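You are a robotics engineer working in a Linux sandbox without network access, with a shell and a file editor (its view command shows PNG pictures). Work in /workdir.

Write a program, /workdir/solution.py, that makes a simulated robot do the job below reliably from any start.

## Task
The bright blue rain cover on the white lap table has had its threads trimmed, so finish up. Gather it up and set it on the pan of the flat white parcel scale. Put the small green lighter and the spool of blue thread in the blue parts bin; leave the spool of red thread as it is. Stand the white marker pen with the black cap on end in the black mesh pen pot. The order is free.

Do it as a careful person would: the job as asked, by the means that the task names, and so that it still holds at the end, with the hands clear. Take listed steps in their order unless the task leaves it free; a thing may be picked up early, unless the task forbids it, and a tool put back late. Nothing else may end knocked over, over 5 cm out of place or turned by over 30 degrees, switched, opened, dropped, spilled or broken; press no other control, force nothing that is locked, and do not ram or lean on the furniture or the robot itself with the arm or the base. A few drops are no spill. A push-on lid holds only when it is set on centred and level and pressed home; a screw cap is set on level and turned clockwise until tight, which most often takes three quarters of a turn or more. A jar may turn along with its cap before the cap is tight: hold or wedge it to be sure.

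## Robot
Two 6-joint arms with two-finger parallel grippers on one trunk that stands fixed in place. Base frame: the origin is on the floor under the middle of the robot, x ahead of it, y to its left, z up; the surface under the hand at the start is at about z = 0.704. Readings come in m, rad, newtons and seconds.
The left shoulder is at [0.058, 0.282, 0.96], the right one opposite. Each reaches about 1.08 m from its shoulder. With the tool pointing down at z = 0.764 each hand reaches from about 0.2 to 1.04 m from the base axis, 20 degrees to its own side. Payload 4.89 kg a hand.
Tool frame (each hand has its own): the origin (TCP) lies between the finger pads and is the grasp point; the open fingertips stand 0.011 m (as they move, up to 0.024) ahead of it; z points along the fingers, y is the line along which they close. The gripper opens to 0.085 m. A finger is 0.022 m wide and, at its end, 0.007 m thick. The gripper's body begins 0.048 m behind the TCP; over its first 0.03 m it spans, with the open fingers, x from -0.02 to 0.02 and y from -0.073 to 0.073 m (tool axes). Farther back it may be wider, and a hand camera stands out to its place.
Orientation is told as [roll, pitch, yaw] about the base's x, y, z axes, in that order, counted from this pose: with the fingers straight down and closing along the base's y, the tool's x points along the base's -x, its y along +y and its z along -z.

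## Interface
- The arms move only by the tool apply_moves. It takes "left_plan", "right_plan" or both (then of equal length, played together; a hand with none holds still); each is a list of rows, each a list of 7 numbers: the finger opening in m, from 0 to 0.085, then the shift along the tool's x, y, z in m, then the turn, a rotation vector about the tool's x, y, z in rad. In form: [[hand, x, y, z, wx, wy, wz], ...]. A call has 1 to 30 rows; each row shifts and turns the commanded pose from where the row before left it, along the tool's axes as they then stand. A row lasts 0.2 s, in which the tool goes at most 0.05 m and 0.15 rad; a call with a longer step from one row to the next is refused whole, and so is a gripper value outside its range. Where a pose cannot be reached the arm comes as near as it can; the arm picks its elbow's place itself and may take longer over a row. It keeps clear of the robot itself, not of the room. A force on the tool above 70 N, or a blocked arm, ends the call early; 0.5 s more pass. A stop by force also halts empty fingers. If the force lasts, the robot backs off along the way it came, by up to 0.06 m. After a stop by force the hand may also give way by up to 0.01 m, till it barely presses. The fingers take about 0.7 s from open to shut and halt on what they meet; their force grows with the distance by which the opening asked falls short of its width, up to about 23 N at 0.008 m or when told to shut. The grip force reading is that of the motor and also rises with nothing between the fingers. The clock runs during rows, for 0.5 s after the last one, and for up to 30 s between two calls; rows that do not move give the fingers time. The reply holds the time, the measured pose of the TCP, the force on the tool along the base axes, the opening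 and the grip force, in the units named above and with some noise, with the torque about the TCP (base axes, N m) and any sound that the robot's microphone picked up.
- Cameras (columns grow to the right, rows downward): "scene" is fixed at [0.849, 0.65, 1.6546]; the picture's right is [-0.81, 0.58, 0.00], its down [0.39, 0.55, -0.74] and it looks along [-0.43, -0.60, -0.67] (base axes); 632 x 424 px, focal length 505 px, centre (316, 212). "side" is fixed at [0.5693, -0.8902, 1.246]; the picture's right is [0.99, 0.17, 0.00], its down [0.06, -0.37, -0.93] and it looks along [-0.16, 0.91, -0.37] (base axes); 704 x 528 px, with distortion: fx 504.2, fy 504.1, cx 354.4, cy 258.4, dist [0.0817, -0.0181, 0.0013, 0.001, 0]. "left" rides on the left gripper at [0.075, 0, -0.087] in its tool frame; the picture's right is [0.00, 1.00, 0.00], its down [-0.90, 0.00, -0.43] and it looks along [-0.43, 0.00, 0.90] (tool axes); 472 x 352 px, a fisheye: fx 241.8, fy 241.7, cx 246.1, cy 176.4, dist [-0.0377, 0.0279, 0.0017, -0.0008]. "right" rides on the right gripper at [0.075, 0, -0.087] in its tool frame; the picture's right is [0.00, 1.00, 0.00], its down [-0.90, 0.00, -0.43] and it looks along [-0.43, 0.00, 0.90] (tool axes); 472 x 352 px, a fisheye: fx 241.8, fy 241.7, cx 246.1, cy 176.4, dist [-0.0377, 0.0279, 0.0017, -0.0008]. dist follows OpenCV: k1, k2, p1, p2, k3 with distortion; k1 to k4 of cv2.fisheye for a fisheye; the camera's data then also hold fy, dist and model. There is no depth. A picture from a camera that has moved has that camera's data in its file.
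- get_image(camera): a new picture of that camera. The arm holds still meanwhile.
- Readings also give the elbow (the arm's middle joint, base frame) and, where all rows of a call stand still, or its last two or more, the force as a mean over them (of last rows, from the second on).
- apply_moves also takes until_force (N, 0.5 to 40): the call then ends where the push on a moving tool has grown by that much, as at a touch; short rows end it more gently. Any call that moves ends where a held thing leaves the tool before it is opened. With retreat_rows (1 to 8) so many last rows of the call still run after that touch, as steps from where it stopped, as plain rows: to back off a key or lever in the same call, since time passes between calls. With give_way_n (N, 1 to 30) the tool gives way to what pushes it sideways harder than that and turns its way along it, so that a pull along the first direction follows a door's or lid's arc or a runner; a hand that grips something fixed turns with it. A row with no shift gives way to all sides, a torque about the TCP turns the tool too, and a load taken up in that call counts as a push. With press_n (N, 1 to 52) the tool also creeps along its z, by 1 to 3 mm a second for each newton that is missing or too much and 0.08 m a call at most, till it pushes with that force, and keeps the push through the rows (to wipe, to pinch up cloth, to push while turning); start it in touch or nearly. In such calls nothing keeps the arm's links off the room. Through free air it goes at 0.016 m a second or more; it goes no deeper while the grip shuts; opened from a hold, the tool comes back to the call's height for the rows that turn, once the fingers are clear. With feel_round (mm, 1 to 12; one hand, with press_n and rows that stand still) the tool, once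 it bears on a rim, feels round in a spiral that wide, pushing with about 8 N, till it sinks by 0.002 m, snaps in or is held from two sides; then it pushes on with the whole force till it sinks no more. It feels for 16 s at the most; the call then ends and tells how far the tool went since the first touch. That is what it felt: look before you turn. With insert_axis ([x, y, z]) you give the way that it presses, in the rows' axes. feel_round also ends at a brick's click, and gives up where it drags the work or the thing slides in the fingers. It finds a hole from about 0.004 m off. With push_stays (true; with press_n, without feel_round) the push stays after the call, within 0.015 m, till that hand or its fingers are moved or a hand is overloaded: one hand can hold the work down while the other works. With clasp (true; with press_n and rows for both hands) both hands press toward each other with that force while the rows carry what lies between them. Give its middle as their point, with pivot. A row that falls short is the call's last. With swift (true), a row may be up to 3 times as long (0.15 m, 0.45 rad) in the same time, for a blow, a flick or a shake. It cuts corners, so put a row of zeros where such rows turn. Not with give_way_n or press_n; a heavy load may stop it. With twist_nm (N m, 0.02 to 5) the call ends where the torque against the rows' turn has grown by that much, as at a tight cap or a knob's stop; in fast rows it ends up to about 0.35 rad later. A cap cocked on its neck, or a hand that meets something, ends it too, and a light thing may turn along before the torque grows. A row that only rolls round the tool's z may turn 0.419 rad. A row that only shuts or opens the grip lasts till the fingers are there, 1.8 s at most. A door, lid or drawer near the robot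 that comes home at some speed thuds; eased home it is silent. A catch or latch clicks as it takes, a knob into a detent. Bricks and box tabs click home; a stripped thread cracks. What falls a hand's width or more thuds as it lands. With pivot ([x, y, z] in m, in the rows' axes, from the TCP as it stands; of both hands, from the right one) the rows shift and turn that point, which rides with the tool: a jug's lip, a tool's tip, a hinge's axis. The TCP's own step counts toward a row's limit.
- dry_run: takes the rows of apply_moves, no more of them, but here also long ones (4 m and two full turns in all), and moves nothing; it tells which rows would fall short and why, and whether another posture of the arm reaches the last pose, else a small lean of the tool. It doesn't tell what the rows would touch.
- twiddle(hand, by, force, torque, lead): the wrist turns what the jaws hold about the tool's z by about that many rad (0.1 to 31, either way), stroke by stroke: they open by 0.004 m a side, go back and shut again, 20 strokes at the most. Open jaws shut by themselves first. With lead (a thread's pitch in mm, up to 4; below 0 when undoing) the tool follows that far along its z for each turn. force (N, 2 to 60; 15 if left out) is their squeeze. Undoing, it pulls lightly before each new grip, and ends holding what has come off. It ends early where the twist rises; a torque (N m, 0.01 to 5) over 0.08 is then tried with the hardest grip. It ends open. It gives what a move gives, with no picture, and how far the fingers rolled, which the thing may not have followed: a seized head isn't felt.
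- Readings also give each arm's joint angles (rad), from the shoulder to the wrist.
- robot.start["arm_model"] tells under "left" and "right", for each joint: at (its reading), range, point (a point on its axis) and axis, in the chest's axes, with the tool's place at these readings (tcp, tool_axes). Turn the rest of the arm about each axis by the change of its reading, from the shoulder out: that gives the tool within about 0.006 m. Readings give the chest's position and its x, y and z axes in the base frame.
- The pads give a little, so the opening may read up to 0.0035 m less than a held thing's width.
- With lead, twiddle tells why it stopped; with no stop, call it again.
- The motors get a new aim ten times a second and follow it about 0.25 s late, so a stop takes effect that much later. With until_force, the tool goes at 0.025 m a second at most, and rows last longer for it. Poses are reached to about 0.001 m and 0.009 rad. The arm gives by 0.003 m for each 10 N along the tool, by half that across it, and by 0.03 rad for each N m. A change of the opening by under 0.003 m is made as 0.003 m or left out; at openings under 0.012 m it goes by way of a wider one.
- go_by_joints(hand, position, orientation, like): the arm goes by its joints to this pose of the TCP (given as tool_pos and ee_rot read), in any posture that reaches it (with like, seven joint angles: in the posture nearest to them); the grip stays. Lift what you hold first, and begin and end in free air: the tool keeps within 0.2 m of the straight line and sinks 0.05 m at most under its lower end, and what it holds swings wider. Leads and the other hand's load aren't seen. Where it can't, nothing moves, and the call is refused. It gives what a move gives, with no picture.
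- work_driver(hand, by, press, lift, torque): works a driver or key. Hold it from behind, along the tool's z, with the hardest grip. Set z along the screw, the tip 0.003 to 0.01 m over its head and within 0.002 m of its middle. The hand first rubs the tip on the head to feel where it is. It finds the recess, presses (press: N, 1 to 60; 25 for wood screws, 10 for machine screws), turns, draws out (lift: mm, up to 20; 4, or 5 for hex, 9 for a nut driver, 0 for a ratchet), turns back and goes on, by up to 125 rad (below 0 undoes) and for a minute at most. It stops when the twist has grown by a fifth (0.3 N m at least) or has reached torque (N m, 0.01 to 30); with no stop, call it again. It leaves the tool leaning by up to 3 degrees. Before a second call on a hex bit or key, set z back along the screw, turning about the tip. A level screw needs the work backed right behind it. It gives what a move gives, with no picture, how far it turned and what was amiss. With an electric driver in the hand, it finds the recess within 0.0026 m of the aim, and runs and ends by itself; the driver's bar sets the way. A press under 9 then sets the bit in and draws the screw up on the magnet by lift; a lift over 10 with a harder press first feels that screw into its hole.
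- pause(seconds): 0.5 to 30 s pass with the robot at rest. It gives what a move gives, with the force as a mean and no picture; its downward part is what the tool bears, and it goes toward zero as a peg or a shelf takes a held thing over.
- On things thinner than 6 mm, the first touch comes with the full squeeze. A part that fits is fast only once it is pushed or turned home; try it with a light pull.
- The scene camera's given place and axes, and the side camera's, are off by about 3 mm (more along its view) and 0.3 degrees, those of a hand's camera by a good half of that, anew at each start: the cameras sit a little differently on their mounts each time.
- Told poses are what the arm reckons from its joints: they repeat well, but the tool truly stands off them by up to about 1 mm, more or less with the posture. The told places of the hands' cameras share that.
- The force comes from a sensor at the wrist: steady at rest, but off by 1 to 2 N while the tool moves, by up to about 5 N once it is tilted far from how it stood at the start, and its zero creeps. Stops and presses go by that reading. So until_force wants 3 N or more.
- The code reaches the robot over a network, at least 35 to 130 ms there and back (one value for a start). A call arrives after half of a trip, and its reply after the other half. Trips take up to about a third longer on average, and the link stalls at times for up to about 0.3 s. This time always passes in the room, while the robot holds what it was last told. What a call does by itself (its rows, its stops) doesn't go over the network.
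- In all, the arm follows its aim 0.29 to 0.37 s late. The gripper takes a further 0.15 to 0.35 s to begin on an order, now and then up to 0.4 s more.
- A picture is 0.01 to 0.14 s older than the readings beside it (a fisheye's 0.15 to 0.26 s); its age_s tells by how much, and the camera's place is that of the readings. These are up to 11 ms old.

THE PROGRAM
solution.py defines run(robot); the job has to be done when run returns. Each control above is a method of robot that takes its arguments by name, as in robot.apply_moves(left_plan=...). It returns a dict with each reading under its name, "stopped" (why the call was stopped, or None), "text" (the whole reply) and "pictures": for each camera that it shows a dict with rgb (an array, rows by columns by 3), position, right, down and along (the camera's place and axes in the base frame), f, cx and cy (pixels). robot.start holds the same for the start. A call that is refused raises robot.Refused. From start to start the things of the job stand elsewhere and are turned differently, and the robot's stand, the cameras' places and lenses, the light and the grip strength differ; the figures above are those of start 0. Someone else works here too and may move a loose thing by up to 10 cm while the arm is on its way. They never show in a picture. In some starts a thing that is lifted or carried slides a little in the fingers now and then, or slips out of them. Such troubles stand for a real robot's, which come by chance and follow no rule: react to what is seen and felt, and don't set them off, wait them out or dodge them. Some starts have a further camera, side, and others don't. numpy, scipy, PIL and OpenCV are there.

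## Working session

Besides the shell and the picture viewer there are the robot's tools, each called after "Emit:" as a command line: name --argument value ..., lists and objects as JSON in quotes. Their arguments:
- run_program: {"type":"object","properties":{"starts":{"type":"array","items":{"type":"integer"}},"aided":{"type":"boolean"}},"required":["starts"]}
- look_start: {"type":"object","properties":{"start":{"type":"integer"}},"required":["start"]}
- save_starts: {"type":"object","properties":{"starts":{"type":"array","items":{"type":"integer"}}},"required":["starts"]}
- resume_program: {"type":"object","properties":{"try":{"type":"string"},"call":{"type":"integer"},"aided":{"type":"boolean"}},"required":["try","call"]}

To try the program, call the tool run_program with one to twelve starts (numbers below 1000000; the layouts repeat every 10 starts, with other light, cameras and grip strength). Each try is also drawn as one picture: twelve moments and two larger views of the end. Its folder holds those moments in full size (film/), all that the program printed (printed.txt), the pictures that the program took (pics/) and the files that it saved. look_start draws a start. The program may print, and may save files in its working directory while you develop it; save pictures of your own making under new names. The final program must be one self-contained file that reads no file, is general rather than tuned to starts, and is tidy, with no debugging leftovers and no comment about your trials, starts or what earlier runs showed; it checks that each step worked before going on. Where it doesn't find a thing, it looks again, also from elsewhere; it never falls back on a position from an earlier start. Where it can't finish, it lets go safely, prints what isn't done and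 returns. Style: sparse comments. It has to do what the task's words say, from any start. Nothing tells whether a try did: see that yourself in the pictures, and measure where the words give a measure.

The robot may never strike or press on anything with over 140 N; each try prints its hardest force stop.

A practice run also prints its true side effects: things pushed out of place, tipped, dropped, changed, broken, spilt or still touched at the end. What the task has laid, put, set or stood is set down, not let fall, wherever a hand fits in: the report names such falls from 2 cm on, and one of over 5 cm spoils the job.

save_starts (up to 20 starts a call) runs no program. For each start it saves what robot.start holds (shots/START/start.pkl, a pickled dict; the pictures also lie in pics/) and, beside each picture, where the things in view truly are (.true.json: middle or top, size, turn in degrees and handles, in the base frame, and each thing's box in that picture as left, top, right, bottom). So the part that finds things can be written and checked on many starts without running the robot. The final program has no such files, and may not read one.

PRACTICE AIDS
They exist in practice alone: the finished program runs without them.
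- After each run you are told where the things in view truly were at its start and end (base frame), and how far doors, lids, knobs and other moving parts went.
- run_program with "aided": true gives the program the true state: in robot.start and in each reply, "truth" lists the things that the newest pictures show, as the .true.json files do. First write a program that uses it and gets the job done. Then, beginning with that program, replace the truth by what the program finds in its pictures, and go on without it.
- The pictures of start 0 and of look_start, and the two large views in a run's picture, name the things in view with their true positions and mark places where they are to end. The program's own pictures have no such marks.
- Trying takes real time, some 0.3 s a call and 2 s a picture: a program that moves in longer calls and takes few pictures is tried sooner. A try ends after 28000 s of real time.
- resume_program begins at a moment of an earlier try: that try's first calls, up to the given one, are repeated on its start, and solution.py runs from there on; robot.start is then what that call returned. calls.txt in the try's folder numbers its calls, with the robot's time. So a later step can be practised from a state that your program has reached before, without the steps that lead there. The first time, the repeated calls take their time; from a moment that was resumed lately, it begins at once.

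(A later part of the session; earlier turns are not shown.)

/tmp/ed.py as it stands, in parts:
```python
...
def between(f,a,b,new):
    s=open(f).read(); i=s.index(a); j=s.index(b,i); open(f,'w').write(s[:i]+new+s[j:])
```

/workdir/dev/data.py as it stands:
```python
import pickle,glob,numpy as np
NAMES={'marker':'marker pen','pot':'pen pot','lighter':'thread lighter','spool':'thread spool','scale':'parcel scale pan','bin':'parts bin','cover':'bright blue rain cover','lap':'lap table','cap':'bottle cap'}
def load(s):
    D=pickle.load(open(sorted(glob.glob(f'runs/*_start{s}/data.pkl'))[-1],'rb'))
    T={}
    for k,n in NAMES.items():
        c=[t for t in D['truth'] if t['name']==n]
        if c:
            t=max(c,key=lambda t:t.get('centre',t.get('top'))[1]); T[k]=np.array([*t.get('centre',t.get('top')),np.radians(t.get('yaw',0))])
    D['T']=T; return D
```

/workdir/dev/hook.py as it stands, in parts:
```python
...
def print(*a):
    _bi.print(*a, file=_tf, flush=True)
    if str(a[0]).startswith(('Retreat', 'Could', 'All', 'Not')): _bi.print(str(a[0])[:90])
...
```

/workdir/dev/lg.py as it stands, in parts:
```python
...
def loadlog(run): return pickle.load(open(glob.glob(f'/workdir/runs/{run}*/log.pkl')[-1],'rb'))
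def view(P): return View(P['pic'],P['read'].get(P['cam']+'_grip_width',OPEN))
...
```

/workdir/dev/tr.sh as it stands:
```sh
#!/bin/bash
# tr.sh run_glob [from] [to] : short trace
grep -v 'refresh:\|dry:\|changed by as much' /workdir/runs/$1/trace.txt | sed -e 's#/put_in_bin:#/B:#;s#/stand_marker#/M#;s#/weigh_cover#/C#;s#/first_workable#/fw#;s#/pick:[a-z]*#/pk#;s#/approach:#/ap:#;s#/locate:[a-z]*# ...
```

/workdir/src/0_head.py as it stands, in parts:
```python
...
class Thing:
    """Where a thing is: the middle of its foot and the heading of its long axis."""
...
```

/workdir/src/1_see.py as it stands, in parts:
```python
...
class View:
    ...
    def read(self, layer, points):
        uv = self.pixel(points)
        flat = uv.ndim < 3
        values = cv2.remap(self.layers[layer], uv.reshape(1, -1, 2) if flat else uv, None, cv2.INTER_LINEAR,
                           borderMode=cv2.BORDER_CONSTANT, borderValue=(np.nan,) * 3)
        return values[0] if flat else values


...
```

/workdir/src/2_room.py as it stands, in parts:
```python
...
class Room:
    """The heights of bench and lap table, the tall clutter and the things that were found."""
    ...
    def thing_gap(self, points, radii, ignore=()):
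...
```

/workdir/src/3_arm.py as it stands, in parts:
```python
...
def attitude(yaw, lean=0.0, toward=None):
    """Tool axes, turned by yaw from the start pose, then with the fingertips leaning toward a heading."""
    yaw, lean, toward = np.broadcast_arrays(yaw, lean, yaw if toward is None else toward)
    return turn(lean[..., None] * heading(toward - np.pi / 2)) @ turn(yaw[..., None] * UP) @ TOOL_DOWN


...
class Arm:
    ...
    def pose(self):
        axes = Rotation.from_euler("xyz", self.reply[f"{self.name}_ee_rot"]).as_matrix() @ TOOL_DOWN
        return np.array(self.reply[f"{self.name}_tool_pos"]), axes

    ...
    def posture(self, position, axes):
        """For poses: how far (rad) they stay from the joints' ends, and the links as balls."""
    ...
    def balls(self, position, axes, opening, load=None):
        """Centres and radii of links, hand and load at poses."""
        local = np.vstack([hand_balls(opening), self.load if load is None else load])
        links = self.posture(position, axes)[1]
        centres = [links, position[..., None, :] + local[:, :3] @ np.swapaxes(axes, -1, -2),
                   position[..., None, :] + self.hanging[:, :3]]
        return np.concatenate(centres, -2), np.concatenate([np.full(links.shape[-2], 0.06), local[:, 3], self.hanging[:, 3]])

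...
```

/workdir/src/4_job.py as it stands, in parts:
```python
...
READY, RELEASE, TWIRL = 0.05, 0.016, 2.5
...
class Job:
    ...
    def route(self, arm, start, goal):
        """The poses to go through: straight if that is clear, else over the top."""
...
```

```bash
cd /workdir; cat src/2_room.py; cat dev/hook.py; cat dev/lg.py
```

```text
# ---------------------------------------------------------------- the room

def surface_points(views):
    """Points of textured surfaces, from a sweep of level planes through the views."""
    heights = SURFACE + np.arange(-0.06, 0.415, 0.01)
    points, match = np.array([grid(AREA, z, 0.005) for z in heights], np.float32), []
    for plane in points:
        total, squares, count = 0.0, 0.0, 0.0
        for view in views:
            image = view.read("colour", plane)
            seen = cv2.erode(np.isfinite(image[..., 0]).astype(np.float32), np.ones((7, 7)))
            image = cv2.GaussianBlur(np.nan_to_num(image), (0, 0), 0.7)
            image -= cv2.blur(image, (7, 7))
            energy = np.einsum("ijk,ijk->ij", image, image)
            gain = seen / np.sqrt(cv2.blur(energy, (7, 7)) + 0.004)
            total, squares, count = total + image * gain[..., None], squares + energy * gain ** 2, count + seen
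        pairs = np.einsum("ijk,ijk->ij", total, total) - squares
        match.append(cv2.blur(pairs, (7, 7)) / (count * (count - 1) + 12))
    match = np.array(match)
    points, match = points[match > 0.15], match[match > 0.15]
    votes, vetoes = np.zeros(len(points)), np.zeros(len(points))
    for view in views:
        shape = view.layers["light"].shape
        u, v = np.clip(view.pixel(points).astype(int), 0, np.array(shape[::-1]) - 1).T
        seen = np.isfinite(view.layers["light"][v, u]) & (u > 0) & (v > 0)
        best = np.zeros(shape, np.float32)
        np.maximum.at(best, (v, u), match)
        best = cv2.dilate(best, np.ones((3, 3)))[v, u]
        votes += seen & (match > 0.8 * best)
        vetoes += seen & (match <= 0.8 * best)
    return points[(votes >= 4) & (votes >= vetoes)]


def commonest(heights, default):
    if len(heights) < 50:
        return default
    values, counts = np.unique(heights, return_counts=True)
    return float(heights[np.abs(heights - values[counts.argmax()]) < 0.015].mean())


# Solids of the things as (x0, x1, y, half width, rounding, top).
SOLIDS = {
    "bin": [(-0.117, 0.117, y, 0.003, 0, BIN_HIGH) for y in (-0.072, 0.072)]
           + [(0.111, 0.117, y, 0.006, 0, BIN_HIGH) for y in (-0.068, 0.068)]
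           + [(-0.118, -0.105, 0, 0.075, 0, BIN_HIGH), (0.11, 0.118, 0, 0.075, 0, BIN_LIP)],
    "pot": [(-0.04, 0.04, 0, 0.04, 0.04, POT_HIGH)],
    "scale": [(-0.11, 0.11, 0, 0.085, 0.02, SCALE_HIGH)],
    "lighter": [(-0.048, 0.048, 0, 0.012, 0, 0.012)],
    "marker": [(-PEN_HALF, PEN_HALF, 0, PEN_RADIUS, 0, 2 * PEN_RADIUS)],
    "spool": [(-0.014, 0.014, 0, 0.014, 0.014, SPOOL_HIGH)],
    "lying spool": [(-0.022, 0.022, 0, 0.014, 0, 2 * SPOOL_RADIUS)],
    "standing marker": [(-0.05, 0.05, 0, 0.05, 0.05, 0.145)],
    "heap": [(-0.085, 0.085, 0, 0.085, 0.085, 0.08)],
}


class Room:
    """The heights of bench and lap table, the tall clutter and the things that were found."""

    def __init__(self, views):
        points = surface_points(views)
        z = points[:, 2]
        self.floor = commonest(z[z < SURFACE + 0.08], SURFACE) - 0.003
        self.shelf = commonest(z[z > self.floor + 0.15], self.floor + 0.25)
        self.things = {}
        self.corner = np.array([AREA[0][0] - 0.3, AREA[1][0] - 0.1, self.floor])
        self.table = points[(np.abs(z - self.shelf) < 0.03) & (points[:, 0] > TRUNK)]
        tall = np.round((points[(z > self.floor + 0.14) & (points[:, 0] > TRUNK)] - self.corner) / 0.01).astype(int)
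        count = np.zeros((150, 190, 70), np.float32)
        np.add.at(count, tuple(tall.T), 1)
        solid = (count > 0) & (ndimage.uniform_filter(count, 3) * 27 > 14)
        lumps, _ = ndimage.label(ndimage.maximum_filter(solid, 3))
        solid &= np.bincount(lumps.ravel(), (count * solid).ravel())[lumps] > 20
        solid = np.logical_or.accumulate(solid[..., ::-1], 2)[..., ::-1]
        self.field = 0.01 * (ndimage.distance_transform_edt(~solid) - ndimage.distance_transform_edt(solid))

    def clutter_gap(self, points, radii):
        cells = np.moveaxis((points - self.corner) / 0.01, -1, 0)
        return (ndimage.map_coordinates(self.field, cells, order=1, mode="nearest") - radii).min(-1)

    def overhang(self, points):
        """How far points lie outside the stretch of bench between the things that stand on it."""
        feet = [thing.foot + 0.03 * heading(yaw) for thing in self.things.values() for yaw in np.arange(6.0)]
        edges = ConvexHull(np.vstack(feet + [np.median(self.table, 0)])[:, :2]).equations
        return (points[:, :2] @ edges[:, :2].T + edges[:, 2]).max(1)

    def thing_gap(self, points, radii, ignore=()):
        gap = np.full(points.shape[:-2], 1.0)
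        for name, thing in self.things.items():
            if name not in ignore:
                x, y, z = np.moveaxis(thing.local(points), -1, 0)
                for x0, x1, y0, half, round_by, top in SOLIDS[thing.kind]:
                    out, over = slab(x, y - y0, x0, x1, half, round_by), z - top
                    away = np.hypot(np.maximum(out, 0), np.maximum(over, 0)) + np.minimum(np.maximum(out, over), 0)
                    gap = np.minimum(gap, (away - radii).min(-1))
        return gap




# ---- dev hook
import pickle as _pk, time as _tm
_run0 = run
import builtins as _bi
_tf = open('trace.txt', 'w')
def print(*a):
    _bi.print(*a, file=_tf, flush=True)
    if str(a[0]).startswith(('Retreat', 'Could', 'All', 'Not')): _bi.print(str(a[0])[:90])
def run(robot):
    LOG = {'pics': [], 'start': robot.start, 'truth': {}}
    st = {'last': robot.start, 'n': 0, 'ctx': ''}
    def brief(o, names=('marker pen', 'thread lighter', 'thread spool', 'pen pot', 'parts bin', 'bright blue rain cover')):
        for t in o.get('truth') or []:
            k = t['name'] + ('R' if t['name'] == 'thread spool' and t['centre'][1] < -0.17 else '')
            old = LOG['truth'].get(k); LOG['truth'][k] = t
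            if old and k in names and 'centre' in t and np.linalg.norm(np.subtract(t['centre'], old['centre'])) > 0.004 and t['centre'][2] < 0.77:
                print(f"   [{st['n']}] TRUE {k}: {old['centre']} -> {t['centre']} tilt {t.get('tilt')}")
    def inhand(o):
        J = st.get('job')
        if not J or 'left_tool_pos' not in o: return
        for a in J.arms:
            if not len(a.load): st[a.name] = None; continue
            nm = {'lighter': 'thread lighter', 'spool': 'thread spool', 'marker': 'marker pen'}[J.taken]
            p = np.array(o[a.name + '_tool_pos']); ax = Rotation.from_euler('xyz', o[a.name + '_ee_rot']).as_matrix() @ TOOL_DOWN
            for t in o.get('truth') or []:
                if t['name'] == nm and np.linalg.norm(t['centre'] - p) < 0.09 and o[a.name + '_grip_width'] > 0.008 and a.order == 0:
                    c = (t['centre'] - p) @ ax; old = st.get(a.name); old = a.load[:, :3].mean(0) if old is None else old
                    if np.linalg.norm(c - old) > (0.003 if st.get(a.name) is not None else 0.012): print(f"   [{st['n']}] INHAND {nm} {old.round(3)} -> {c.round(3)} {st['ctx'][-20:]}")
                    st[a.name] = c
    j0 = Job.__init__
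    def j1(s, r): j0(s, r); st['job'] = s
    Job.__init__ = j1
    class R:
        start = robot.start; Refused = robot.Refused
        def __getattr__(s, n):
            def f(**k):
                o = getattr(robot, n)(**k); st['n'] += 1; brief(o); inhand(o)
                if n == 'get_image':
                    c = k['camera']; L = st['last']
                    LOG['pics'].append(dict(n=st['n'], cam=c, pic=o['pictures'][c], truth=o.get('truth'), ctx=st['ctx'], read={a: b for a, b in L.items() if a.startswith(('left_', 'right_'))}))
                elif n == 'dry_run':
                    if 'fall short' in o['text']: print(f"   [{st['n']}] dry:", o['text'][:170])
                else:
                    st['last'] = o
                    if o['stopped']:
                        h = 'left' if 'left_plan' in k else 'right'
                        print(f"   [{st['n']}] t={o['time']} stop:", o['stopped'][:75], o[h + '_tool_pos'], o[h + '_wrist_force'], o[h + '_grip_width'])
                return o
            return f
    def wrapm(cls, name, show):
        f0 = getattr(cls, name)
        def f(self, *a, **k):
            old = st['ctx']; st['ctx'] = old + '/' + name + ''.join(':' + x for x in a if isinstance(x, str))
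            try:
                r = f0(self, *a, **k)
                if show: print(f"[{st['n']}] t={st['last']['time']} {st['ctx']}", show(self, a, r))
                return r
            finally: st['ctx'] = old
        setattr(cls, name, f)
    th = lambda t: None if t is None else f"{t.kind} {t.foot.round(3).tolist()} {np.degrees(wrap(t.yaw)):.0f}d s={t.score:.2f}"
    wrapm(Job, 'survey', lambda s, a, r: f"floor {s.room.floor:.4f} shelf {s.room.shelf:.4f}\n" + '\n'.join(f'      {n}: {th(t)}' for n, t in s.room.things.items()))
    wrapm(Job, 'spot', lambda s, a, r: th(r))
    def fw(s, a, r):
        c = [x[0] for x in a[0] if x[2] is r[1]]
        return f"{r[0].name} p={r[1].round(3).tolist()} z={r[2][:,2].round(2).tolist()} x={r[2][:,0].round(2).tolist()} cost={min(c):.1f}"
    wrapm(Job, 'first_workable', fw)
    for n in ('put_in_bin', 'stand_marker', 'weigh_cover', 'locate', 'refresh', 'recover', 'pinch_cover'): wrapm(Job, n, None)
    wrapm(Job, 'approach', lambda s, a, r: th(r[3]))
    wrapm(Job, 'pick', lambda s, a, r: f"w={r[0].opening}")
    wrapm(Job, 'find_cover', lambda s, a, r: None if r is None else f"{r.mean(0).round(3).tolist()} n={len(r)}")
    for n in ('is_in_bin', 'marker_stands', 'cover_on_pan'): wrapm(Job, n, lambda s, a, r: r)
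    lg0 = Job.let_go
    def lg1(s, arm, o):
        if 'truth' in robot.start: arm.picture()
        return lg0(s, arm, o)
    Job.let_go = lg1
    wrapm(Job, 'let_go', lambda s, a, r: a[0].pose[0].tolist())
    if 'HOOK' in globals(): HOOK(wrapm, st, LOG)
    try: _run0(R())
    finally: _pk.dump(LOG, open('log.pkl', 'wb'))
import sys,pickle,glob,time
sys.path.insert(0,'dev')
src=''.join(open(f).read() for f in sorted(glob.glob('/workdir/src/[0-9]*.py')))
exec(src)
np.set_printoptions(precision=3,suppress=True,linewidth=160)
def loadlog(run): return pickle.load(open(glob.glob(f'/workdir/runs/{run}*/log.pkl')[-1],'rb'))
def view(P): return View(P['pic'],P['read'].get(P['cam']+'_grip_width',OPEN))
def th(t): return None if t is None else f"{t.kind} {t.foot.round(3).tolist()} {np.degrees(wrap(t.yaw)):.0f}d s={t.score:.2f}"
def montage(L,ids,nc=3,sc=1,out='dev/m1.png'):
    ims=[]
    for i in ids:
        im=L['pics'][i]['pic']['rgb'][...,::-1].copy(); im=cv2.resize(im,(int(472*sc),int(352*sc)),interpolation=cv2.INTER_CUBIC if sc>1 else cv2.INTER_AREA)
        cv2.putText(im,f"{i} n{L['pics'][i]['n']} {L['pics'][i]['ctx'][-30:]}",(3,14),0,0.45,(0,255,255),1); ims.append(im)
    while len(ims)%nc: ims.append(ims[0]*0)
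    cv2.imwrite(out,np.vstack([np.hstack(ims[i:i+nc]) for i in range(0,len(ims),nc)]))
```

```bash
cd /workdir; dev/tr.sh 012_start123 | head -120; sed -n 85,135p runs/012_start123/calls.txt | cut -c1-160
```

```text
[46] t=34.8 /survey floor 0.7013 shelf 0.9537
      scale: scale [0.372,-0.031,0.701] -0d s=0.83
      bin: bin [0.335,0.389,0.701] -151d s=0.93
      pot: pot [0.314,-0.486,0.701] 0d s=0.64
      lighter: lighter [0.296,0.187,0.701] 160d s=0.92
      spool: spool [0.452,0.205,0.701] 0d s=0.72
      red spool: spool [0.401,-0.471,0.701] 0d s=0.80
      marker: marker [0.446,-0.174,0.701] -8d s=0.77
[49] t=68.5 /B:lighter/loc bin [0.335,0.388,0.701] -151d s=0.97
[52] t=74.7 /B:lighter/pk/loc lighter [0.292,0.189,0.701] 161d s=0.97
[54] t=80.9 /B:lighter/pk/ap:lighter/fw right p=[0.295,0.188,0.723] z=[-0.19,0.07,-0.98] x=[-0.93,0.32,0.2] cost=10.7
[57] t=87.7 /B:lighter/pk/ap:lighter lighter [0.293,0.188,0.701] 160d s=0.96
[62] t=96.8 /B:lighter/pk w=0.024
[63] t=96.8 /B:lighter/ap:bin/fw right p=[0.291,0.355,0.739] z=[-0.14,-0.26,-0.96] x=[-0.25,-0.92,0.29] cost=5.7
[67] t=103.4 /B:lighter/ap:bin bin [0.336,0.385,0.701] -151d s=0.95
   [68] TRUE thread lighter: [0.289,0.358,0.867] -> [0.289,0.357,0.722] tilt 7
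   [69] TRUE thread lighter: [0.289,0.357,0.722] -> [0.289,0.357,0.714] tilt 6
   [71] TRUE thread lighter: [0.289,0.357,0.714] -> [0.289,0.357,0.71] tilt 0
[71] t=113.5 /B:lighter/let_go [0.2906,0.3554,0.7356]
[77] t=126.6 /is_in_bin:lighter bin [0.336,0.389,0.701] -150d s=0.97
[77] t=126.6 /is_in_bin:lighter True
[80] t=128.7 /B:spool/loc bin [0.335,0.387,0.701] -151d s=0.97
[83] t=131.3 /B:spool/pk/loc spool [0.452,0.205,0.701] 0d s=0.78
[85] t=136.5 /B:spool/pk/ap:spool/fw right p=[0.455,0.208,0.724] z=[-0.21,-0.21,-0.96] x=[-0.68,-0.68,0.3] cost=10.2
[88] t=143.3 /B:spool/pk/ap:spool spool [0.451,0.206,0.701] 0d s=0.79
[93] t=152.8 /B:spool/pk w=0.0273
[94] t=152.8 /B:spool/ap:bin/fw right p=[0.376,0.392,0.743] z=[0.26,-0.14,-0.96] x=[0.92,-0.25,0.29] cost=4.7
[98] t=160.2 /B:spool/ap:bin bin [0.337,0.387,0.701] -151d s=0.98
   [99] TRUE thread spool: [0.38,0.39,0.879] -> [0.308,0.394,0.718] tilt 90
   [99] TRUE thread lighter: [0.289,0.357,0.71] -> [0.283,0.356,0.71] tilt 0
   [99] t=165.8 stop: stopped in row 25 (right hand): the held thing left the tool; the commanded [0.3751,0.3914,0.7756] [-0.8,0.1,0.5] 0.0
   [100] TRUE thread spool: [0.308,0.394,0.718] -> [0.317,0.398,0.718] tilt 90
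[103] t=174.1 /B:spool/loc bin [0.335,0.39,0.701] -151d s=0.99
[104] t=174.1 /B:spool/ap:bin/fw right p=[0.376,0.394,0.743] z=[0.26,-0.14,-0.96] x=[0.92,-0.26,0.29] cost=4.6
[107] t=181.2 /B:spool/ap:bin bin [0.338,0.387,0.701] -151d s=0.97
Retreating: the spool slipped out
[113] t=194.5 /B:spool/loc bin [0.335,0.387,0.701] -151d s=0.97
[116] t=198.3 /B:spool/pk/loc spool [0.329,0.397,0.701] 0d s=0.61
[118] t=204.1 /B:spool/pk/ap:spool/fw right p=[0.333,0.397,0.724] z=[-0.3,0.0,-0.96] x=[-0.96,-0.0,0.3] cost=20.5
   [120] TRUE thread spool: [0.317,0.398,0.718] -> [0.312,0.416,0.718] tilt 90
   [120] TRUE parts bin: [0.335,0.388,0.763] -> [0.332,0.408,0.762] tilt 0
   [120] TRUE thread lighter: [0.283,0.356,0.71] -> [0.279,0.376,0.71] tilt 0
   [121] TRUE thread spool: [0.312,0.416,0.718] -> [0.305,0.446,0.718] tilt 90
   [121] TRUE parts bin: [0.332,0.408,0.762] -> [0.325,0.439,0.762] tilt 0
   [121] TRUE thread lighter: [0.279,0.376,0.71] -> [0.271,0.406,0.71] tilt 0
Retreating: the right hand did not arrive: out of reach
   [122] TRUE thread spool: [0.305,0.446,0.718] -> [0.302,0.449,0.718] tilt 90
   [122] TRUE parts bin: [0.325,0.439,0.762] -> [0.322,0.442,0.763] tilt 0
   [122] TRUE thread lighter: [0.271,0.406,0.71] -> [0.268,0.411,0.71] tilt 0
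Could not retreat: the right hand did not arrive: out of reach
[127] t=227.6 /B:spool/loc bin [0.32,0.445,0.701] -154d s=0.99
[130] t=230.0 /B:spool/pk/loc spool [0.303,0.45,0.701] 0d s=0.59
[132] t=235.9 /B:spool/pk/ap:spool/fw right p=[0.303,0.447,0.726] z=[0.0,0.15,-0.99] x=[-1.0,0.0,0.0] cost=28.9
   [135] TRUE thread spool: [0.302,0.449,0.718] -> [0.289,0.515,0.718] tilt 90
   [135] TRUE parts bin: [0.322,0.442,0.763] -> [0.307,0.506,0.762] tilt 0
   [135] TRUE thread lighter: [0.268,0.411,0.71] -> [0.25,0.479,0.71] tilt 0
[140] t=252.5 /B:spool/pk/ap:spool/loc spool [0.293,0.519,0.701] 0d s=0.58
[143] t=261.9 /B:spool/pk/ap:spool/fw left p=[0.297,0.52,0.728] z=[-0.32,-0.07,-0.94] x=[-0.92,0.27,0.29] cost=44.2
[150] t=275.2 /B:spool/pk/ap:spool/loc None
[150] t=275.2 /B:spool/pk/ap:spool/loc None
[153] t=277.5 /B:spool/pk/ap:spool/loc spool [0.181,0.429,0.701] 0d s=0.63
Retreating: there is no room for the hand
[182] t=294.0 /M/loc pot [0.314,-0.484,0.701] 0d s=0.78
[185] t=300.5 /M/pk/loc marker [0.446,-0.173,0.701] -8d s=0.75
[187] t=305.8 /M/pk/ap:marker/fw left p=[0.493,-0.18,0.723] z=[-0.2,0.03,-0.98] x=[-0.97,0.14,0.2] cost=5.6
[190] t=312.4 /M/pk/ap:marker marker [0.447,-0.173,0.701] -8d s=0.79
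[195] t=321.7 /M/pk w=0.0201
   [197] TRUE marker pen: [0.446,-0.173,0.8] -> [0.456,-0.378,0.71] tilt 54
   [197] t=324.4 stop: stopped in row 10 (left hand): the held thing left the tool; the commanded  [0.4066,-0.3815,0.9193] [0.3,0.6,0.0] 0.0
Retreating: the left hand did not arrive: stopped in row 10 (left hand): the held thing left the tool; the commanded pose is now the measured one
[203] t=339.8 /M/loc pot [0.312,-0.484,0.701] 0d s=0.78
[206] t=342.9 /M/pk/loc marker [0.454,-0.377,0.701] -55d s=0.80
[207] t=342.9 /M/pk/ap:marker/fw right p=[0.424,-0.334,0.724] z=[0.35,-0.49,-0.8] x=[-0.46,0.65,-0.61] cost=5.9
[210] t=345.9 /M/pk/ap:marker marker [0.455,-0.377,0.701] -54d s=0.80
[215] t=355.1 /M/pk w=0.0168
[218] t=358.1 /M/loc pot [0.312,-0.484,0.701] 0d s=0.80
[219] t=358.1 /M/fw right p=[0.321,-0.499,0.828] z=[-0.4,0.69,-0.61] x=[-0.3,0.53,0.79] cost=0.4
[224] t=369.8 /M/let_go [0.3196,-0.4987,0.8255]
[231] t=377.5 /marker_stands pot [0.314,-0.482,0.701] 0d s=0.55
[231] t=377.5 /marker_stands True
[234] t=383.3 /C/loc scale [0.371,-0.032,0.701] -0d s=0.84
[234] t=383.3 /C/pinch_cover/find_cover [0.899,0.04,0.966] n=1699
[235] t=383.3 /C/pinch_cover/fw right p=[0.886,0.045,0.969] z=[0.67,-0.25,-0.7] x=[0.65,-0.24,0.72] cost=8.0
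[239] t=392.8 /C/pinch_cover/find_cover [0.899,0.04,0.966] n=1727
[253] t=422.0 /C None
   [256] TRUE bright blue rain cover: [0.399,-0.027,0.773] -> [0.388,-0.018,0.741] tilt None
[258] t=433.0 /C/let_go [0.3893,-0.0314,0.7683]
DEV cover 0.005441244043836462 1.0 597
[265] t=443.9 /cover_on_pan True
[269] t=452.3 /is_in_bin:spool bin [0.306,0.508,0.701] -161d s=0.96
[269] t=452.3 /is_in_bin:spool True
All done.
85 136.7 s dry_run
86 136.8 s dry_run
87 143.3 s apply_moves
88 143.4 s get_image
89 144.6 s apply_moves
90 148.0 s apply_moves
91 149.1 s apply_moves
92 151.3 s apply_moves
93 152.8 s apply_moves
94 153.3 s dry_run
95 153.5 s dry_run
96 154.9 s apply_moves
97 160.2 s apply_moves
98 160.3 s get_image
99 165.8 s apply_moves
100 167.7 s apply_moves
101 167.9 s dry_run
102 174.1 s apply_moves
103 174.2 s get_image
104 174.9 s dry_run
105 175.1 s dry_run
106 181.2 s apply_moves
107 181.3 s get_image
108 183.3 s apply_moves
109 190.1 s apply_moves
110 191.0 s apply_moves
111 191.2 s dry_run
112 194.5 s apply_moves
113 194.7 s get_image
114 195.0 s dry_run
115 198.3 s apply_moves
116 198.5 s get_image
117 204.1 s apply_moves
118 204.2 s dry_run
119 204.4 s dry_run
120 211.1 s apply_moves
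121 213.3 s apply_moves
122 214.8 s apply_moves
123 221.6 s apply_moves
124 222.7 s apply_moves
125 222.8 s dry_run
126 227.6 s apply_moves
127 227.7 s get_image
128 228.4 s dry_run
129 230.0 s apply_moves
130 230.1 s get_image
131 235.9 s apply_moves
132 236.1 s dry_run
133 236.2 s dry_run
134 243.1 s apply_moves
135 245.0 s apply_moves
```

```bash
cd /workdir; cat dev/plan_test.py | head -50; ls runs/012_start123 runs/012_start123/film; grep -n 'dry:' runs/012_start123/trace.txt | head
```

```text
exec(open('/workdir/dev/lg.py').read())
from t6 import true
from data import load
import os
class FakeRobot:
    class Refused(Exception): pass
    def __init__(s,start): s.start=start
    def dry_run(s,**k): return {'text':'ok'}
def mkjob(s):
    D=load(s); J=Job(FakeRobot(D['start']))
    fn=f'/tmp/room{s}.pkl'
    if not os.path.exists(fn): pickle.dump(Room([View(P) for P in D['survey']+[D['start']['pictures'][c] for c in HANDS]]).__dict__,open(fn,'wb'))
    J.room=Room.__new__(Room); J.room.__dict__=pickle.load(open(fn,'rb')); J.room.floor=0.7
    for k in FINDERS:
        t=true(D,k); J.room.things[k]=Thing('spool' if 'spool' in k else k,at_height(t,0.7),t[3]*('spool' not in k))
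    J.make_way_for=lambda a:None
    def fw(ch,o,poses):
        c=min(ch,key=lambda c:c[0]); J.last=c; return c[1:]
    J.first_workable=fw
    return D,J
def desc(J,c,o,ign=(),load=None):
    a,p,ax=c[1:4]; pts,r=a.balls(p,ax,o,load)
    return f"{c[0]:5.1f} {a.name[0]} tilt {np.arccos(-ax[2,2]):.2f} xz {ax[2,0]:+.2f} sl {a.posture(p,ax)[0]:.2f} gap {1000*J.room.thing_gap(pts,r,ign):.0f} tall {1000*J.room.clutter_gap(pts,r):.0f}"
if __name__=='__main__':
  for s in range(20,30):
    D,J=mkjob(s); T=J.room.things; t0=time.time()
    for n in ('lighter','spool'):
        a,p,ax=J.plan_grasp(n,T[n]); c=J.last; b=np.array(BODIES[n]); ld=np.column_stack([(T[n].world(b[:,:3])-p-0.004*UP)@ax,b[:,3]])
        P,A,C=J.bin_places(a,ld,0.026,ax[2]); i=C.argmin()
        print(s,n[:5],desc(J,c,READY,[n]),'| bin',desc(J,(C[i],a,P[i],A[i]),0.042,(),ld))
    J.plan_marker(T['marker']); c=J.last
    print(s,'pen  ',desc(J,c,READY,['marker']),'| pot',desc(J,(0,c[1],c[4],c[5]),0.035,['marker','pot']),f'{time.time()-t0:.1f}s')
runs/012_start123:
calls.txt
film
film.png
log.pkl
pics
printed.txt
solution.py
trace.txt

runs/012_start123/film:
00_0s.png
01_19s.png
02_75s.png
03_94s.png
04_122s.png
05_145s.png
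06_190s.png
07_236s.png
08_285s.png
09_334s.png
10_416s.png
11_456s.png
70:   [155] dry: right hand would fall short: row 4, 5, 6, 7, 8, 9, 10 (row 4: the arm would meet the other arm; short by 0.014 m and 0.0 rad; no clear posture reaches the last pose from 
71:   [156] dry: right hand would fall short: row 4, 5, 6, 7, 8, 9, 10 (row 4: the arm would meet the other arm; short by 0.03 m and 0.087 rad; no clear posture reaches the last pose from
72:   [157] dry: right hand would fall short: row 4, 5, 6, 7, 8, 9, 10 (row 4: the arm would meet the other arm; short by 0.013 m and 0.035 rad; no clear posture reaches the last pose fro
73:   [158] dry: right hand would fall short: row 4, 5, 6, 7, 8, 9, 10 (row 4: the arm would meet the other arm; short by 0.017 m and 0.052 rad; no clear posture reaches the last pose fro
74:   [159] dry: right hand would fall short: row 5, 6, 7, 8, 9, 10 (row 5: the arm would meet the other arm; short by 0.234 m and 0.75 rad; no clear posture reaches the last pose from he
75:   [160] dry: right hand would fall short: row 5, 6, 7, 8, 9, 10 (row 5: the arm would meet the other arm; short by 0.219 m and 0.105 rad; no clear posture reaches the last pose from h
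76:   [161] dry: right hand would fall short: row 4, 5, 6, 7, 8, 9, 10 (row 4: the arm would meet the other arm; short by 0.029 m and 0.0 rad; no clear posture reaches the last pose from 
77:   [162] dry: right hand would fall short: row 4, 5, 6, 7, 8, 9, 10 (row 4: the arm would meet the other arm; short by 0.009 m and 0.0 rad; no clear posture reaches the last pose from 
78:   [163] dry: right hand would fall short: row 4, 5, 6, 7, 8, 9, 10 (row 4: the arm would meet the other arm; short by 0.029 m and 0.0 rad; no clear posture reaches the last pose from 
79:   [164] dry: right hand would fall short: row 4, 5, 6, 7, 8, 9, 10 (row 4: the arm would meet the other arm; short by 0.027 m and 0.087 rad; no clear posture reaches the last pose fro
```

```bash
cd /workdir; cat > dev/a123.py <<'E'
exec(open('/workdir/dev/lg.py').read())
L=loadlog('012_start123')
class FakeRobot:
    class Refused(Exception): pass
    def __init__(s,start): s.start=start
    def dry_run(s,**k): return {'text':'ok'}
J=Job(FakeRobot(L['start']))
import os
fn='/tmp/room123.pkl'
if not os.path.exists(fn): pickle.dump(Room([view(P) for P in L['pics'][:30]]).__dict__,open(fn,'wb'))
J.room=Room.__new__(Room); J.room.__dict__=pickle.load(open(fn,'rb'))
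for i,P in enumerate(L['pics']):
    if 100<P['n']<145: print(i,P['n'],P['cam'],P['ctx'][-40:],P['read']['right_tool_pos'],P['read']['right_ee_rot'],P['read']['right_joint angles'],P['read']['left_tool_pos'])
J.room.things['bin']=Thing('bin',np.array([0.335,0.387,0.701]),np.radians(-151))
J.room.things['spool']=Thing('spool',np.array([0.329,0.397,0.701]),0)
P=[P for P in L['pics'] if P['n']==116][0]
a=J.arms[1]; a.reply=P['read']; a.order=READY
ax=attitude(0.0,0.3,np.pi); print(ax[:,2],ax[:,0])
goal=np.array([0.333,0.397,0.814]),ax
R=J.route(a,a.pose,goal)
print(a.pose[0]); 
for r in R[:3]: print([p.round(3) for p,_ in r])
pos,axs=a.between(a.pose,R[0][0],np.linspace(0,1,21))
pts,r=a.balls(pos,axs,0.05)
print(J.room.thing_gap(pts,r)); print(a.posture(pos,axs)[0])
E
python dev/a123.py
```

```text
40 103 right /put_in_bin:spool/locate:bin [0.368, 0.2499, 1.032] [-0.003, -0.005, 0.382] [0.958, 0.586, 0.0, 1.087, 1.676, 1.576, 0.578] [0.6027, 0.5205, 1.3193]
41 107 right /put_in_bin:spool/approach:bin [0.3747, 0.3949, 0.8933] [0.063, 0.29, 2.876] [1.129, 1.121, 0.0, 0.497, 1.604, 1.866, -1.735] [0.6026, 0.5205, 1.3193]
42 113 left /put_in_bin:spool/locate:bin [0.5974, -0.5202, 1.3211] [-0.001, -0.152, -0.004] [-0.463, 0.087, 0.0, 1.054, 1.279, 1.504, -0.456] [0.3426, 0.3846, 1.0323]
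43 116 left put_in_bin:spool/pick:spool/locate:spool [0.5974, -0.5202, 1.3211] [-0.002, -0.154, -0.004] [-0.463, 0.087, 0.0, 1.054, 1.279, 1.504, -0.456] [0.3822, 0.4421, 0.93]
44 127 left /put_in_bin:spool/locate:bin [0.6011, -0.5197, 1.3219] [0.002, -0.15, 0.005] [-0.461, 0.099, 0.0, 1.037, 1.269, 1.501, -0.461] [0.3446, 0.3348, 1.0274]
45 130 left put_in_bin:spool/pick:spool/locate:spool [0.6015, -0.5197, 1.3216] [0.004, -0.15, 0.003] [-0.459, 0.101, 0.0, 1.035, 1.271, 1.501, -0.459] [0.3408, 0.3495, 0.9294]
46 136 right t_in_bin:spool/pick:spool/approach:spool [0.3068, 0.446, 0.8118] [0.142, 0.002, -0.005] [1.127, 1.115, 0.0, 0.737, 1.979, 1.51, 1.136] [0.5998, 0.5195, 1.3214]
47 140 right l/pick:spool/approach:spool/locate:spool [0.3309, 0.4114, 0.9296] [0.0, -0.252, 2.203] [1.038, 0.939, 0.0, 0.78, 1.819, 1.34, -1.154] [0.5998, 0.5195, 1.3214]
[-0.296  0.    -0.955] [-0.955 -0.     0.296]
[ 0.597 -0.52   1.321]
[array([0.333, 0.397, 0.814])]
[0.643 0.638 0.637 0.639 0.643 0.648 0.626 0.572 0.519 0.466 0.414 0.361 0.308 0.255 0.203 0.151 0.1   0.052 0.02  0.001 0.018]
[0.798 0.799 0.8   0.8   0.8   0.8   0.8   0.8   0.8   0.8   0.8   0.799 0.798 0.796 0.794 0.791 0.788 0.784 0.779 0.774 0.532]
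```

View /workdir/runs/012_start123/film/07_236s.png

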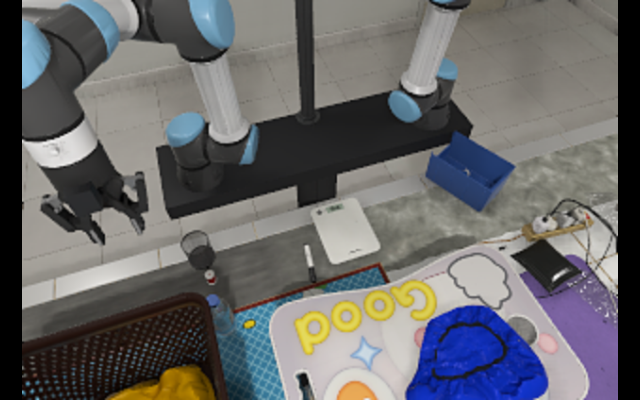

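```bash
cd /workdir; cp solution.py /tmp/sol_dev.py; cat > solution.py <<'E'
def run(robot):
    print(robot.start['text'][:900])
    r = robot.apply_moves(right_plan=[[0.05,0,0,0,0,0,0]]*2)
    print(r['text'][:700])
E
```

```text
(no output)
```

Emit:
resume_program --try "012_start123" --call 121

```text
start 123: the program ran to its end; ended at 214 s after 1 calls; force stops 0; side effects: spool bin was pushed out of place; spool bin is still touched; picture: runs/013_start123/film.png
truly, at the start (base frame, m): marker pen middle [0.446, -0.174, 0.71], turned -8.0 degrees; pen pot middle [0.313, -0.485, 0.749], turned 1.0 degrees; thread spool middle [0.45, 0.206, 0.721], turned -176.0 degrees; parts bin middle [0.335, 0.388, 0.762], turned -61.0 degrees; thread lighter middle [0.299, 0.186, 0.706], turned 160.0 degrees; bright blue rain cover middle [0.894, 0.033, 0.96], its own corners (two of the hem, then the upper outer ends) [[0.809, 0.12, 0.967], [0.803, -0.018, 0.959], [0.954, -0.12, 0.971], [0.999, 0.147, 0.959]], the middle of its top edge [0.983, 0.017, 0.953], 90% lying open; parcel scale pan top [0.388, -0.03, 0.718], turned -90.0 degrees
truly, at the end (base frame, m): marker pen middle [0.446, -0.174, 0.71], turned -8.0 degrees; pen pot middle [0.313, -0.485, 0.749], turned 1.0 degrees; thread spool middle [0.305, 0.446, 0.718], turned -157.0 degrees; parts bin middle [0.325, 0.439, 0.762], turned -63.0 degrees; thread lighter middle [0.271, 0.406, 0.71], turned -99.0 degrees; bright blue rain cover middle [0.894, 0.033, 0.96], its own corners (two of the hem, then the upper outer ends) [[0.809, 0.12, 0.967], [0.803, -0.018, 0.959], [0.954, -0.12, 0.971], [0.999, 0.147, 0.959]], the middle of its top edge [0.983, 0.017, 0.953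], 90% lying open; parcel scale pan top [0.388, -0.03, 0.718], turned -90.0 degrees; mains cord middle [0.591, 0.306, 0.708]; USB charger middle [0.586, 0.546, 0.748], turned -95.0 degrees; white extension plug middle [0.59, 0.588, 0.73], turned -95.0 degrees; USB charger middle [0.594, 0.631, 0.748], turned -95.0 degrees; long power strip middle [0.594, 0.624, 0.718], turned -95.0 degrees; phone charger middle [0.598, 0.674, 0.748], turned -95.0 degrees; packed parcel middle [0.692, 0.508, 0.717]; black USB cable middle [0.688, 0.563, 0.72]; parcel scale middle [0.37, -0.03, 0.709], turned -90.0 degrees
truly, parts that move: parcel scale tare button slides from 0 (shut) to 2 (open) mm: -0 at the start, -0 to -0 on the way, -0 at the end; left folding leg turns from 0 (shut) to 96 (open) degrees: -0 at the start, -0 to -0 on the way, -0 at the end
time: 213.3
left_tool_pos: [0.6001, 0.5188, 1.3201]
left_ee_rot: [-0.004, -0.146, -0.002]
left_wrist_force: [-0.2, -0.1, 0.1]
left_torque: [0.01, -0.02, 0.0]
left_grip_width: 0.0504
left_finger_force: 0.0
left_joint angles: [-0.461, 0.099, 0.0, 1.044, 1.272, 1.503, -0.457]
left_elbow: [0.1012, 0.432, 1.383]
right_tool_pos: [0.3347, 0.3908, 0.8441]
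right_ee_rot: [-0.047, 0.283, -0.014]
right_wrist_force: [3.2, -15.9, 57.5]
right_torque: [-2.08, -0.26, 0.09]
right_grip_width: 0.0555
right_finger_force: 20.8
right_joint angles: [1.025, 1.173, 0.0, 0.475, 1.459, 1.353, 1.011]
right_elbow: [0.257, -0.0819, 1.1248]
right joints allow a turn about the tool's z of: [1.92, -4.014]
chest position: [-0.0006, -0.0008, 0.9601]
chest axes: [[1.0, 0.0, 0.0006], [0.0, 1.0, 0.0011], [-0.0006, -0.0011, 1.0]]
time: 214.4
left_tool_pos: [0.6001, 0.5188, 1.3201]
left_ee_rot: [-0.004, -0.146, -0.002]
left_wrist_force: [0.0, -0.1, 0.0]
left_mean force: [-0.05, -0.1, 0.19]
left_torque: [0.02, 0.0, 0.01]
left_grip_width: 0.0504
left_finger_force: 0.2
left_joint angles: [-0.461, 0.099, 0.0, 1.044, 1.272, 1.503, -0.457]
left_elbow: [0.1012, 0.432, 1.383]
right_tool_pos: [0.3347, 0.3908, 0.8441]
right_ee_rot: [-0.047, 0.283, -0.014]
right_wrist_force: [3.1, -15.5, 57.3]
right_mean force: [3.27, -15.72, 57.35]
right_torque: [-2.08, -0.28, 0.1]
right_grip_width: 0.0555
right_finger_force: 21.3
right_joint angles: [1.025, 1.173, 0.0, 0.475, 1.459, 1.353, 1.011]
right_elbow: [0.257, -0.0819, 1.1248]
right joi
```

```bash
cd /workdir; cp /tmp/sol_dev.py solution.py; grep -B6 -A3 'Retreating: the fingers' runs/012_start126/trace.txt runs/012_start127/trace.txt -h | grep -v refresh | cut -c1-170; grep -h 'DEV cover' runs/012*/trace.txt runs/010*/trace.txt runs/010*/printed.txt | cut -c1-80
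```

```text
[85] t=131.8 /put_in_bin:spool/pick:spool/locate:spool/spot:spool spool [0.368, 0.072, 0.703] 0d s=0.87
[87] t=137.5 /put_in_bin:spool/pick:spool/approach:spool/first_workable right p=[0.372, 0.075, 0.725] z=[-0.21, -0.21, -0.96] x=[-0.68, -0.68, 0.3] cost=12.3
[90] t=143.6 /put_in_bin:spool/pick:spool/approach:spool spool [0.368, 0.072, 0.703] 0d s=0.87
   [91] TRUE thread spool: [0.368, 0.072, 0.721] -> [0.418, 0.104, 0.721] tilt 0
   [92] TRUE thread spool: [0.418, 0.104, 0.721] -> [0.423, 0.108, 0.721] tilt 0
   [92] t=148.2 stop: stopped in row 14 (right hand): the force on the tool changed by as much as [0.3714, 0.0759, 0.7232] [0.0, 1.0, 0.9] 0.0496
Retreating: the fingers missed the spool
[100] t=163.4 /put_in_bin:spool/locate:bin/spot:bin bin [0.332, 0.387, 0.703] -25d s=0.96
[103] t=166.7 /put_in_bin:spool/pick:spool/locate:spool/spot:spool spool [0.424, 0.108, 0.703] 0d s=0.80
[105] t=172.2 /put_in_bin:spool/pick:spool/approach:spool/first_workable right p=[0.427, 0.111, 0.725] z=[-0.21, -0.21, -0.96] x=[-0.68, -0.68, 0.3] cost=12.3
--
[106] t=148.5 /stand_marker/locate:pot/spot:pot pot [0.476, -0.154, 0.699] 0d s=0.76
[109] t=153.8 /stand_marker/pick:marker/locate:marker/spot:marker marker [0.277, -0.143, 0.699] 75d s=0.81
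[111] t=160.2 /stand_marker/pick:marker/approach:marker/first_workable left p=[0.291, -0.092, 0.721] z=[-0.16, -0.58, -0.8] x=[-0.21, -0.77, 0.61] cost=2.5
[114] t=166.4 /stand_marker/pick:marker/approach:marker marker [0.275, -0.142, 0.699] 75d s=0.82
   [115] TRUE marker pen: [0.277, -0.141, 0.709] -> [0.236, -0.174, 0.709] tilt 0
   [116] t=170.8 stop: stopped in row 13 (left hand): the force on the tool changed by as much as  [0.2884, -0.0912, 0.7235] [1.0, 1.2, 0.9] 0.05
Retreating: the fingers missed the marker
[124] t=187.2 /stand_marker/locate:pot/spot:pot pot [0.478, -0.154, 0.699] 0d s=0.78
[127] t=191.0 /stand_marker/pick:marker/locate:marker/spot:marker marker [0.236, -0.174, 0.699] 76d s=0.77
DEV cover 0.014729003315384487 0.9956331877729258 687
DEV cover 0.01700000008279963 0.9697986577181208 596
DEV cover 0.004473882535355531 1.0 511
DEV cover 0.005441244043836462 1.0 597
DEV cover 0.005740676362706513 0.9828767123287672 584
DEV cover 0.013790921238209028 0.956442831215971 551
DEV cover 0.011957652910648282 1.0 676
DEV cover 0.0087412203292154 1.0 584
DEV cover 0.013578844946465617 1.0 498
DEV cover 0.020966026000586745 0.8809182209469153 697
DEV cover 0.010981645727977217 0.9723837209302325 688
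DEV cover 0.01598519177528603 0.9869402985074627 536
DEV cover 0.003631504128663356 1.0 541
DEV cover 0.004997941649980925 0.9912152269399708 683
DEV cover 0.009033782558361972 0.9609756097560975 615
DEV cover 0.0171686514880029 1.0 557
DEV cover 0.01633322746573487 0.9761029411764706 544
DEV cover 0.01673496393649472 0.9947735191637631 574
DEV cover 0.005390017093568165 0.969258589511754 553
DEV cover 0.02168163729075912 0.9800362976406534 551
DEV cover 0.010981645727977217 0.9723837209302325 688
DEV cover 0.01598519177528603 0.9869402985074627 536
DEV cover 0.003631504128663356 1.0 541
DEV cover 0.004997941649980925 0.9912152269399708 683
DEV cover 0.009033782558361972 0.9609756097560975 615
DEV cover 0.0171686514880029 1.0 557
DEV cover 0.01633322746573487 0.9761029411764706 544
DEV cover 0.01673496393649472 0.9947735191637631 574
DEV cover 0.005390017093568165 0.969258589511754 553
DEV cover 0.02168163729075912 0.9800362976406534 551
```

```bash
cd /workdir; cat > dev/cv.py <<'E'
exec(open('/workdir/dev/lg.py').read())
ims=[]
for s in sys.argv[1:]:
    L=loadlog(s)
    ids=[i for i,P in enumerate(L['pics']) if 'cover_on_pan' in P['ctx']][-2:]
    for i in ids:
        im=L['pics'][i]['pic']['rgb'][...,::-1][20:240,130:370].copy(); cv2.putText(im,s[-3:],(3,14),0,0.5,(0,255,255),1); ims.append(im)
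    t=L['truth'].get('bright blue rain cover'); print(s,t)
while len(ims)%6: ims.append(ims[0]*0)
cv2.imwrite('dev/m1.png',np.vstack([np.hstack(ims[i:i+6]) for i in range(0,len(ims),6)]))
E
python dev/cv.py 012_start12{0,1,2,3,4,5,6,7,8,9} | cut -c1-420
```

```text
012_start120 {'name': 'bright blue rain cover', 'centre': [0.387, -0.037, 0.746], 'corners': [[0.466, -0.1, 0.776], [0.387, 0.048, 0.736], [0.334, 0.047, 0.757], [0.32, -0.117, 0.725]], 'top_z': 0.793, 'own_corners': [[0.385, 0.049, 0.73], [0.325, -0.024, 0.72], [0.327, -0.121, 0.726], [0.401, -0.085, 0.718]], 'lies_open': 0.39, 'neck': [0.444, -0.089, 0.784]}
012_start121 {'name': 'bright blue rain cover', 'centre': [0.374, -0.041, 0.746], 'corners': [[0.437, -0.108, 0.745], [0.37, 0.039, 0.722], [0.294, 0.018, 0.744], [0.339, -0.105, 0.739]], 'top_z': 0.811, 'own_corners': [[0.345, 0.043, 0.727], [0.353, 0.008, 0.718], [0.32, -0.081, 0.718], [0.392, -0.085, 0.725]], 'lies_open': 0.35, 'neck': [0.413, -0.098, 0.804]}
012_start122 {'name': 'bright blue rain cover', 'centre': [0.333, -0.085, 0.745], 'corners': [[0.415, -0.022, 0.742], [0.269, -0.03, 0.735], [0.281, -0.14, 0.755], [0.361, -0.157, 0.721]], 'top_z': 0.794, 'own_corners': [[0.266, -0.071, 0.718], [0.274, -0.127, 0.745], [0.361, -0.157, 0.721], [0.39, -0.076, 0.723]], 'lies_open': 0.33, 'neck': [0.396, -0.032, 0.755]}
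012_start123 {'name': 'bright blue rain cover', 'centre': [0.391, -0.019, 0.744], 'corners': [[0.443, -0.078, 0.725], [0.447, 0.043, 0.721], [0.368, 0.047, 0.757], [0.324, -0.068, 0.745]], 'top_z': 0.79, 'own_corners': [[0.417, 0.04, 0.751], [0.43, 0.0, 0.734], [0.433, 0.051, 0.719], [0.399, -0.073, 0.718]], 'lies_open': 0.35, 'neck': [0.324, -0.026, 0.727]}
012_start124 {'name': 'bright blue rain cover', 'centre': [0.535, 0.051, 0.748], 'corners': [[0.617, 0.063, 0.733], [0.622, 0.111, 0.773], [0.442, 0.064, 0.758], [0.513, -0.019, 0.751]], 'top_z': 0.792, 'own_corners': [[0.46, 0.073, 0.721], [0.506, -0.016, 0.749], [0.545, -0.022, 0.719], [0.602, 0.053, 0.719]], 'lies_open': 0.34, 'neck': [0.604, 0.091, 0.769]}
012_start125 {'name': 'bright blue rain cover', 'centre': [0.534, 0.052, 0.744], 'corners': [[0.621, 0.09, 0.735], [0.612, 0.124, 0.727], [0.451, 0.047, 0.724], [0.489, -0.025, 0.735]], 'top_z': 0.79, 'own_corners': [[0.454, 0.055, 0.723], [0.537, -0.023, 0.723], [0.55, 0.007, 0.718], [0.617, 0.093, 0.719]], 'lies_open': 0.34, 'neck': [0.601, 0.097, 0.767]}
012_start126 {'name': 'bright blue rain cover', 'centre': [0.339, -0.088, 0.743], 'corners': [[0.421, -0.021, 0.758], [0.26, -0.052, 0.727], [0.244, -0.112, 0.734], [0.381, -0.163, 0.718]], 'top_z': 0.78, 'own_corners': [[0.266, -0.054, 0.718], [0.307, -0.151, 0.732], [0.381, -0.163, 0.718], [0.402, -0.099, 0.722]], 'lies_open': 0.38, 'neck': [0.406, -0.036, 0.764]}
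012_start127 {'name': 'bright blue rain cover', 'centre': [0.606, 0.049, 0.745], 'corners': [[0.713, 0.031, 0.74], [0.673, 0.106, 0.728], [0.535, 0.072, 0.733], [0.553, -0.013, 0.768]], 'top_z': 0.786, 'own_corners': [[0.532, 0.064, 0.736], [0.591, -0.007, 0.724], [0.559, 0.044, 0.719], [0.662, 0.092, 0.718]], 'lies_open': 0.35, 'neck': [0.682, 0.029, 0.737]}
012_start128 {'name': 'bright blue rain cover', 'centre': [0.541, -0.021, 0.746], 'corners': [[0.632, -0.006, 0.733], [0.567, 0.036, 0.732], [0.452, -0.034, 0.725], [0.523, -0.081, 0.726]], 'top_z': 0.802, 'own_corners': [[0.466, -0.004, 0.72], [0.549, -0.081, 0.727], [0.525, -0.065, 0.718], [0.622, -0.024, 0.722]], 'lies_open': 0.29, 'neck': [0.598, -0.006, 0.789]}
012_start129 {'name': 'bright blue rain cover', 'centre': [0.55, 0.06, 0.741], 'corners': [[0.651, 0.075, 0.771], [0.595, 0.147, 0.722], [0.467, 0.048, 0.724], [0.539, -0.022, 0.73]], 'top_z': 0.789, 'own_corners': [[0.467, 0.039, 0.725], [0.55, 0.01, 0.718], [0.549, 0.04, 0.718], [0.608, 0.122, 0.701]], 'lies_open': 0.38, 'neck': [0.63, 0.064, 0.754]}
```

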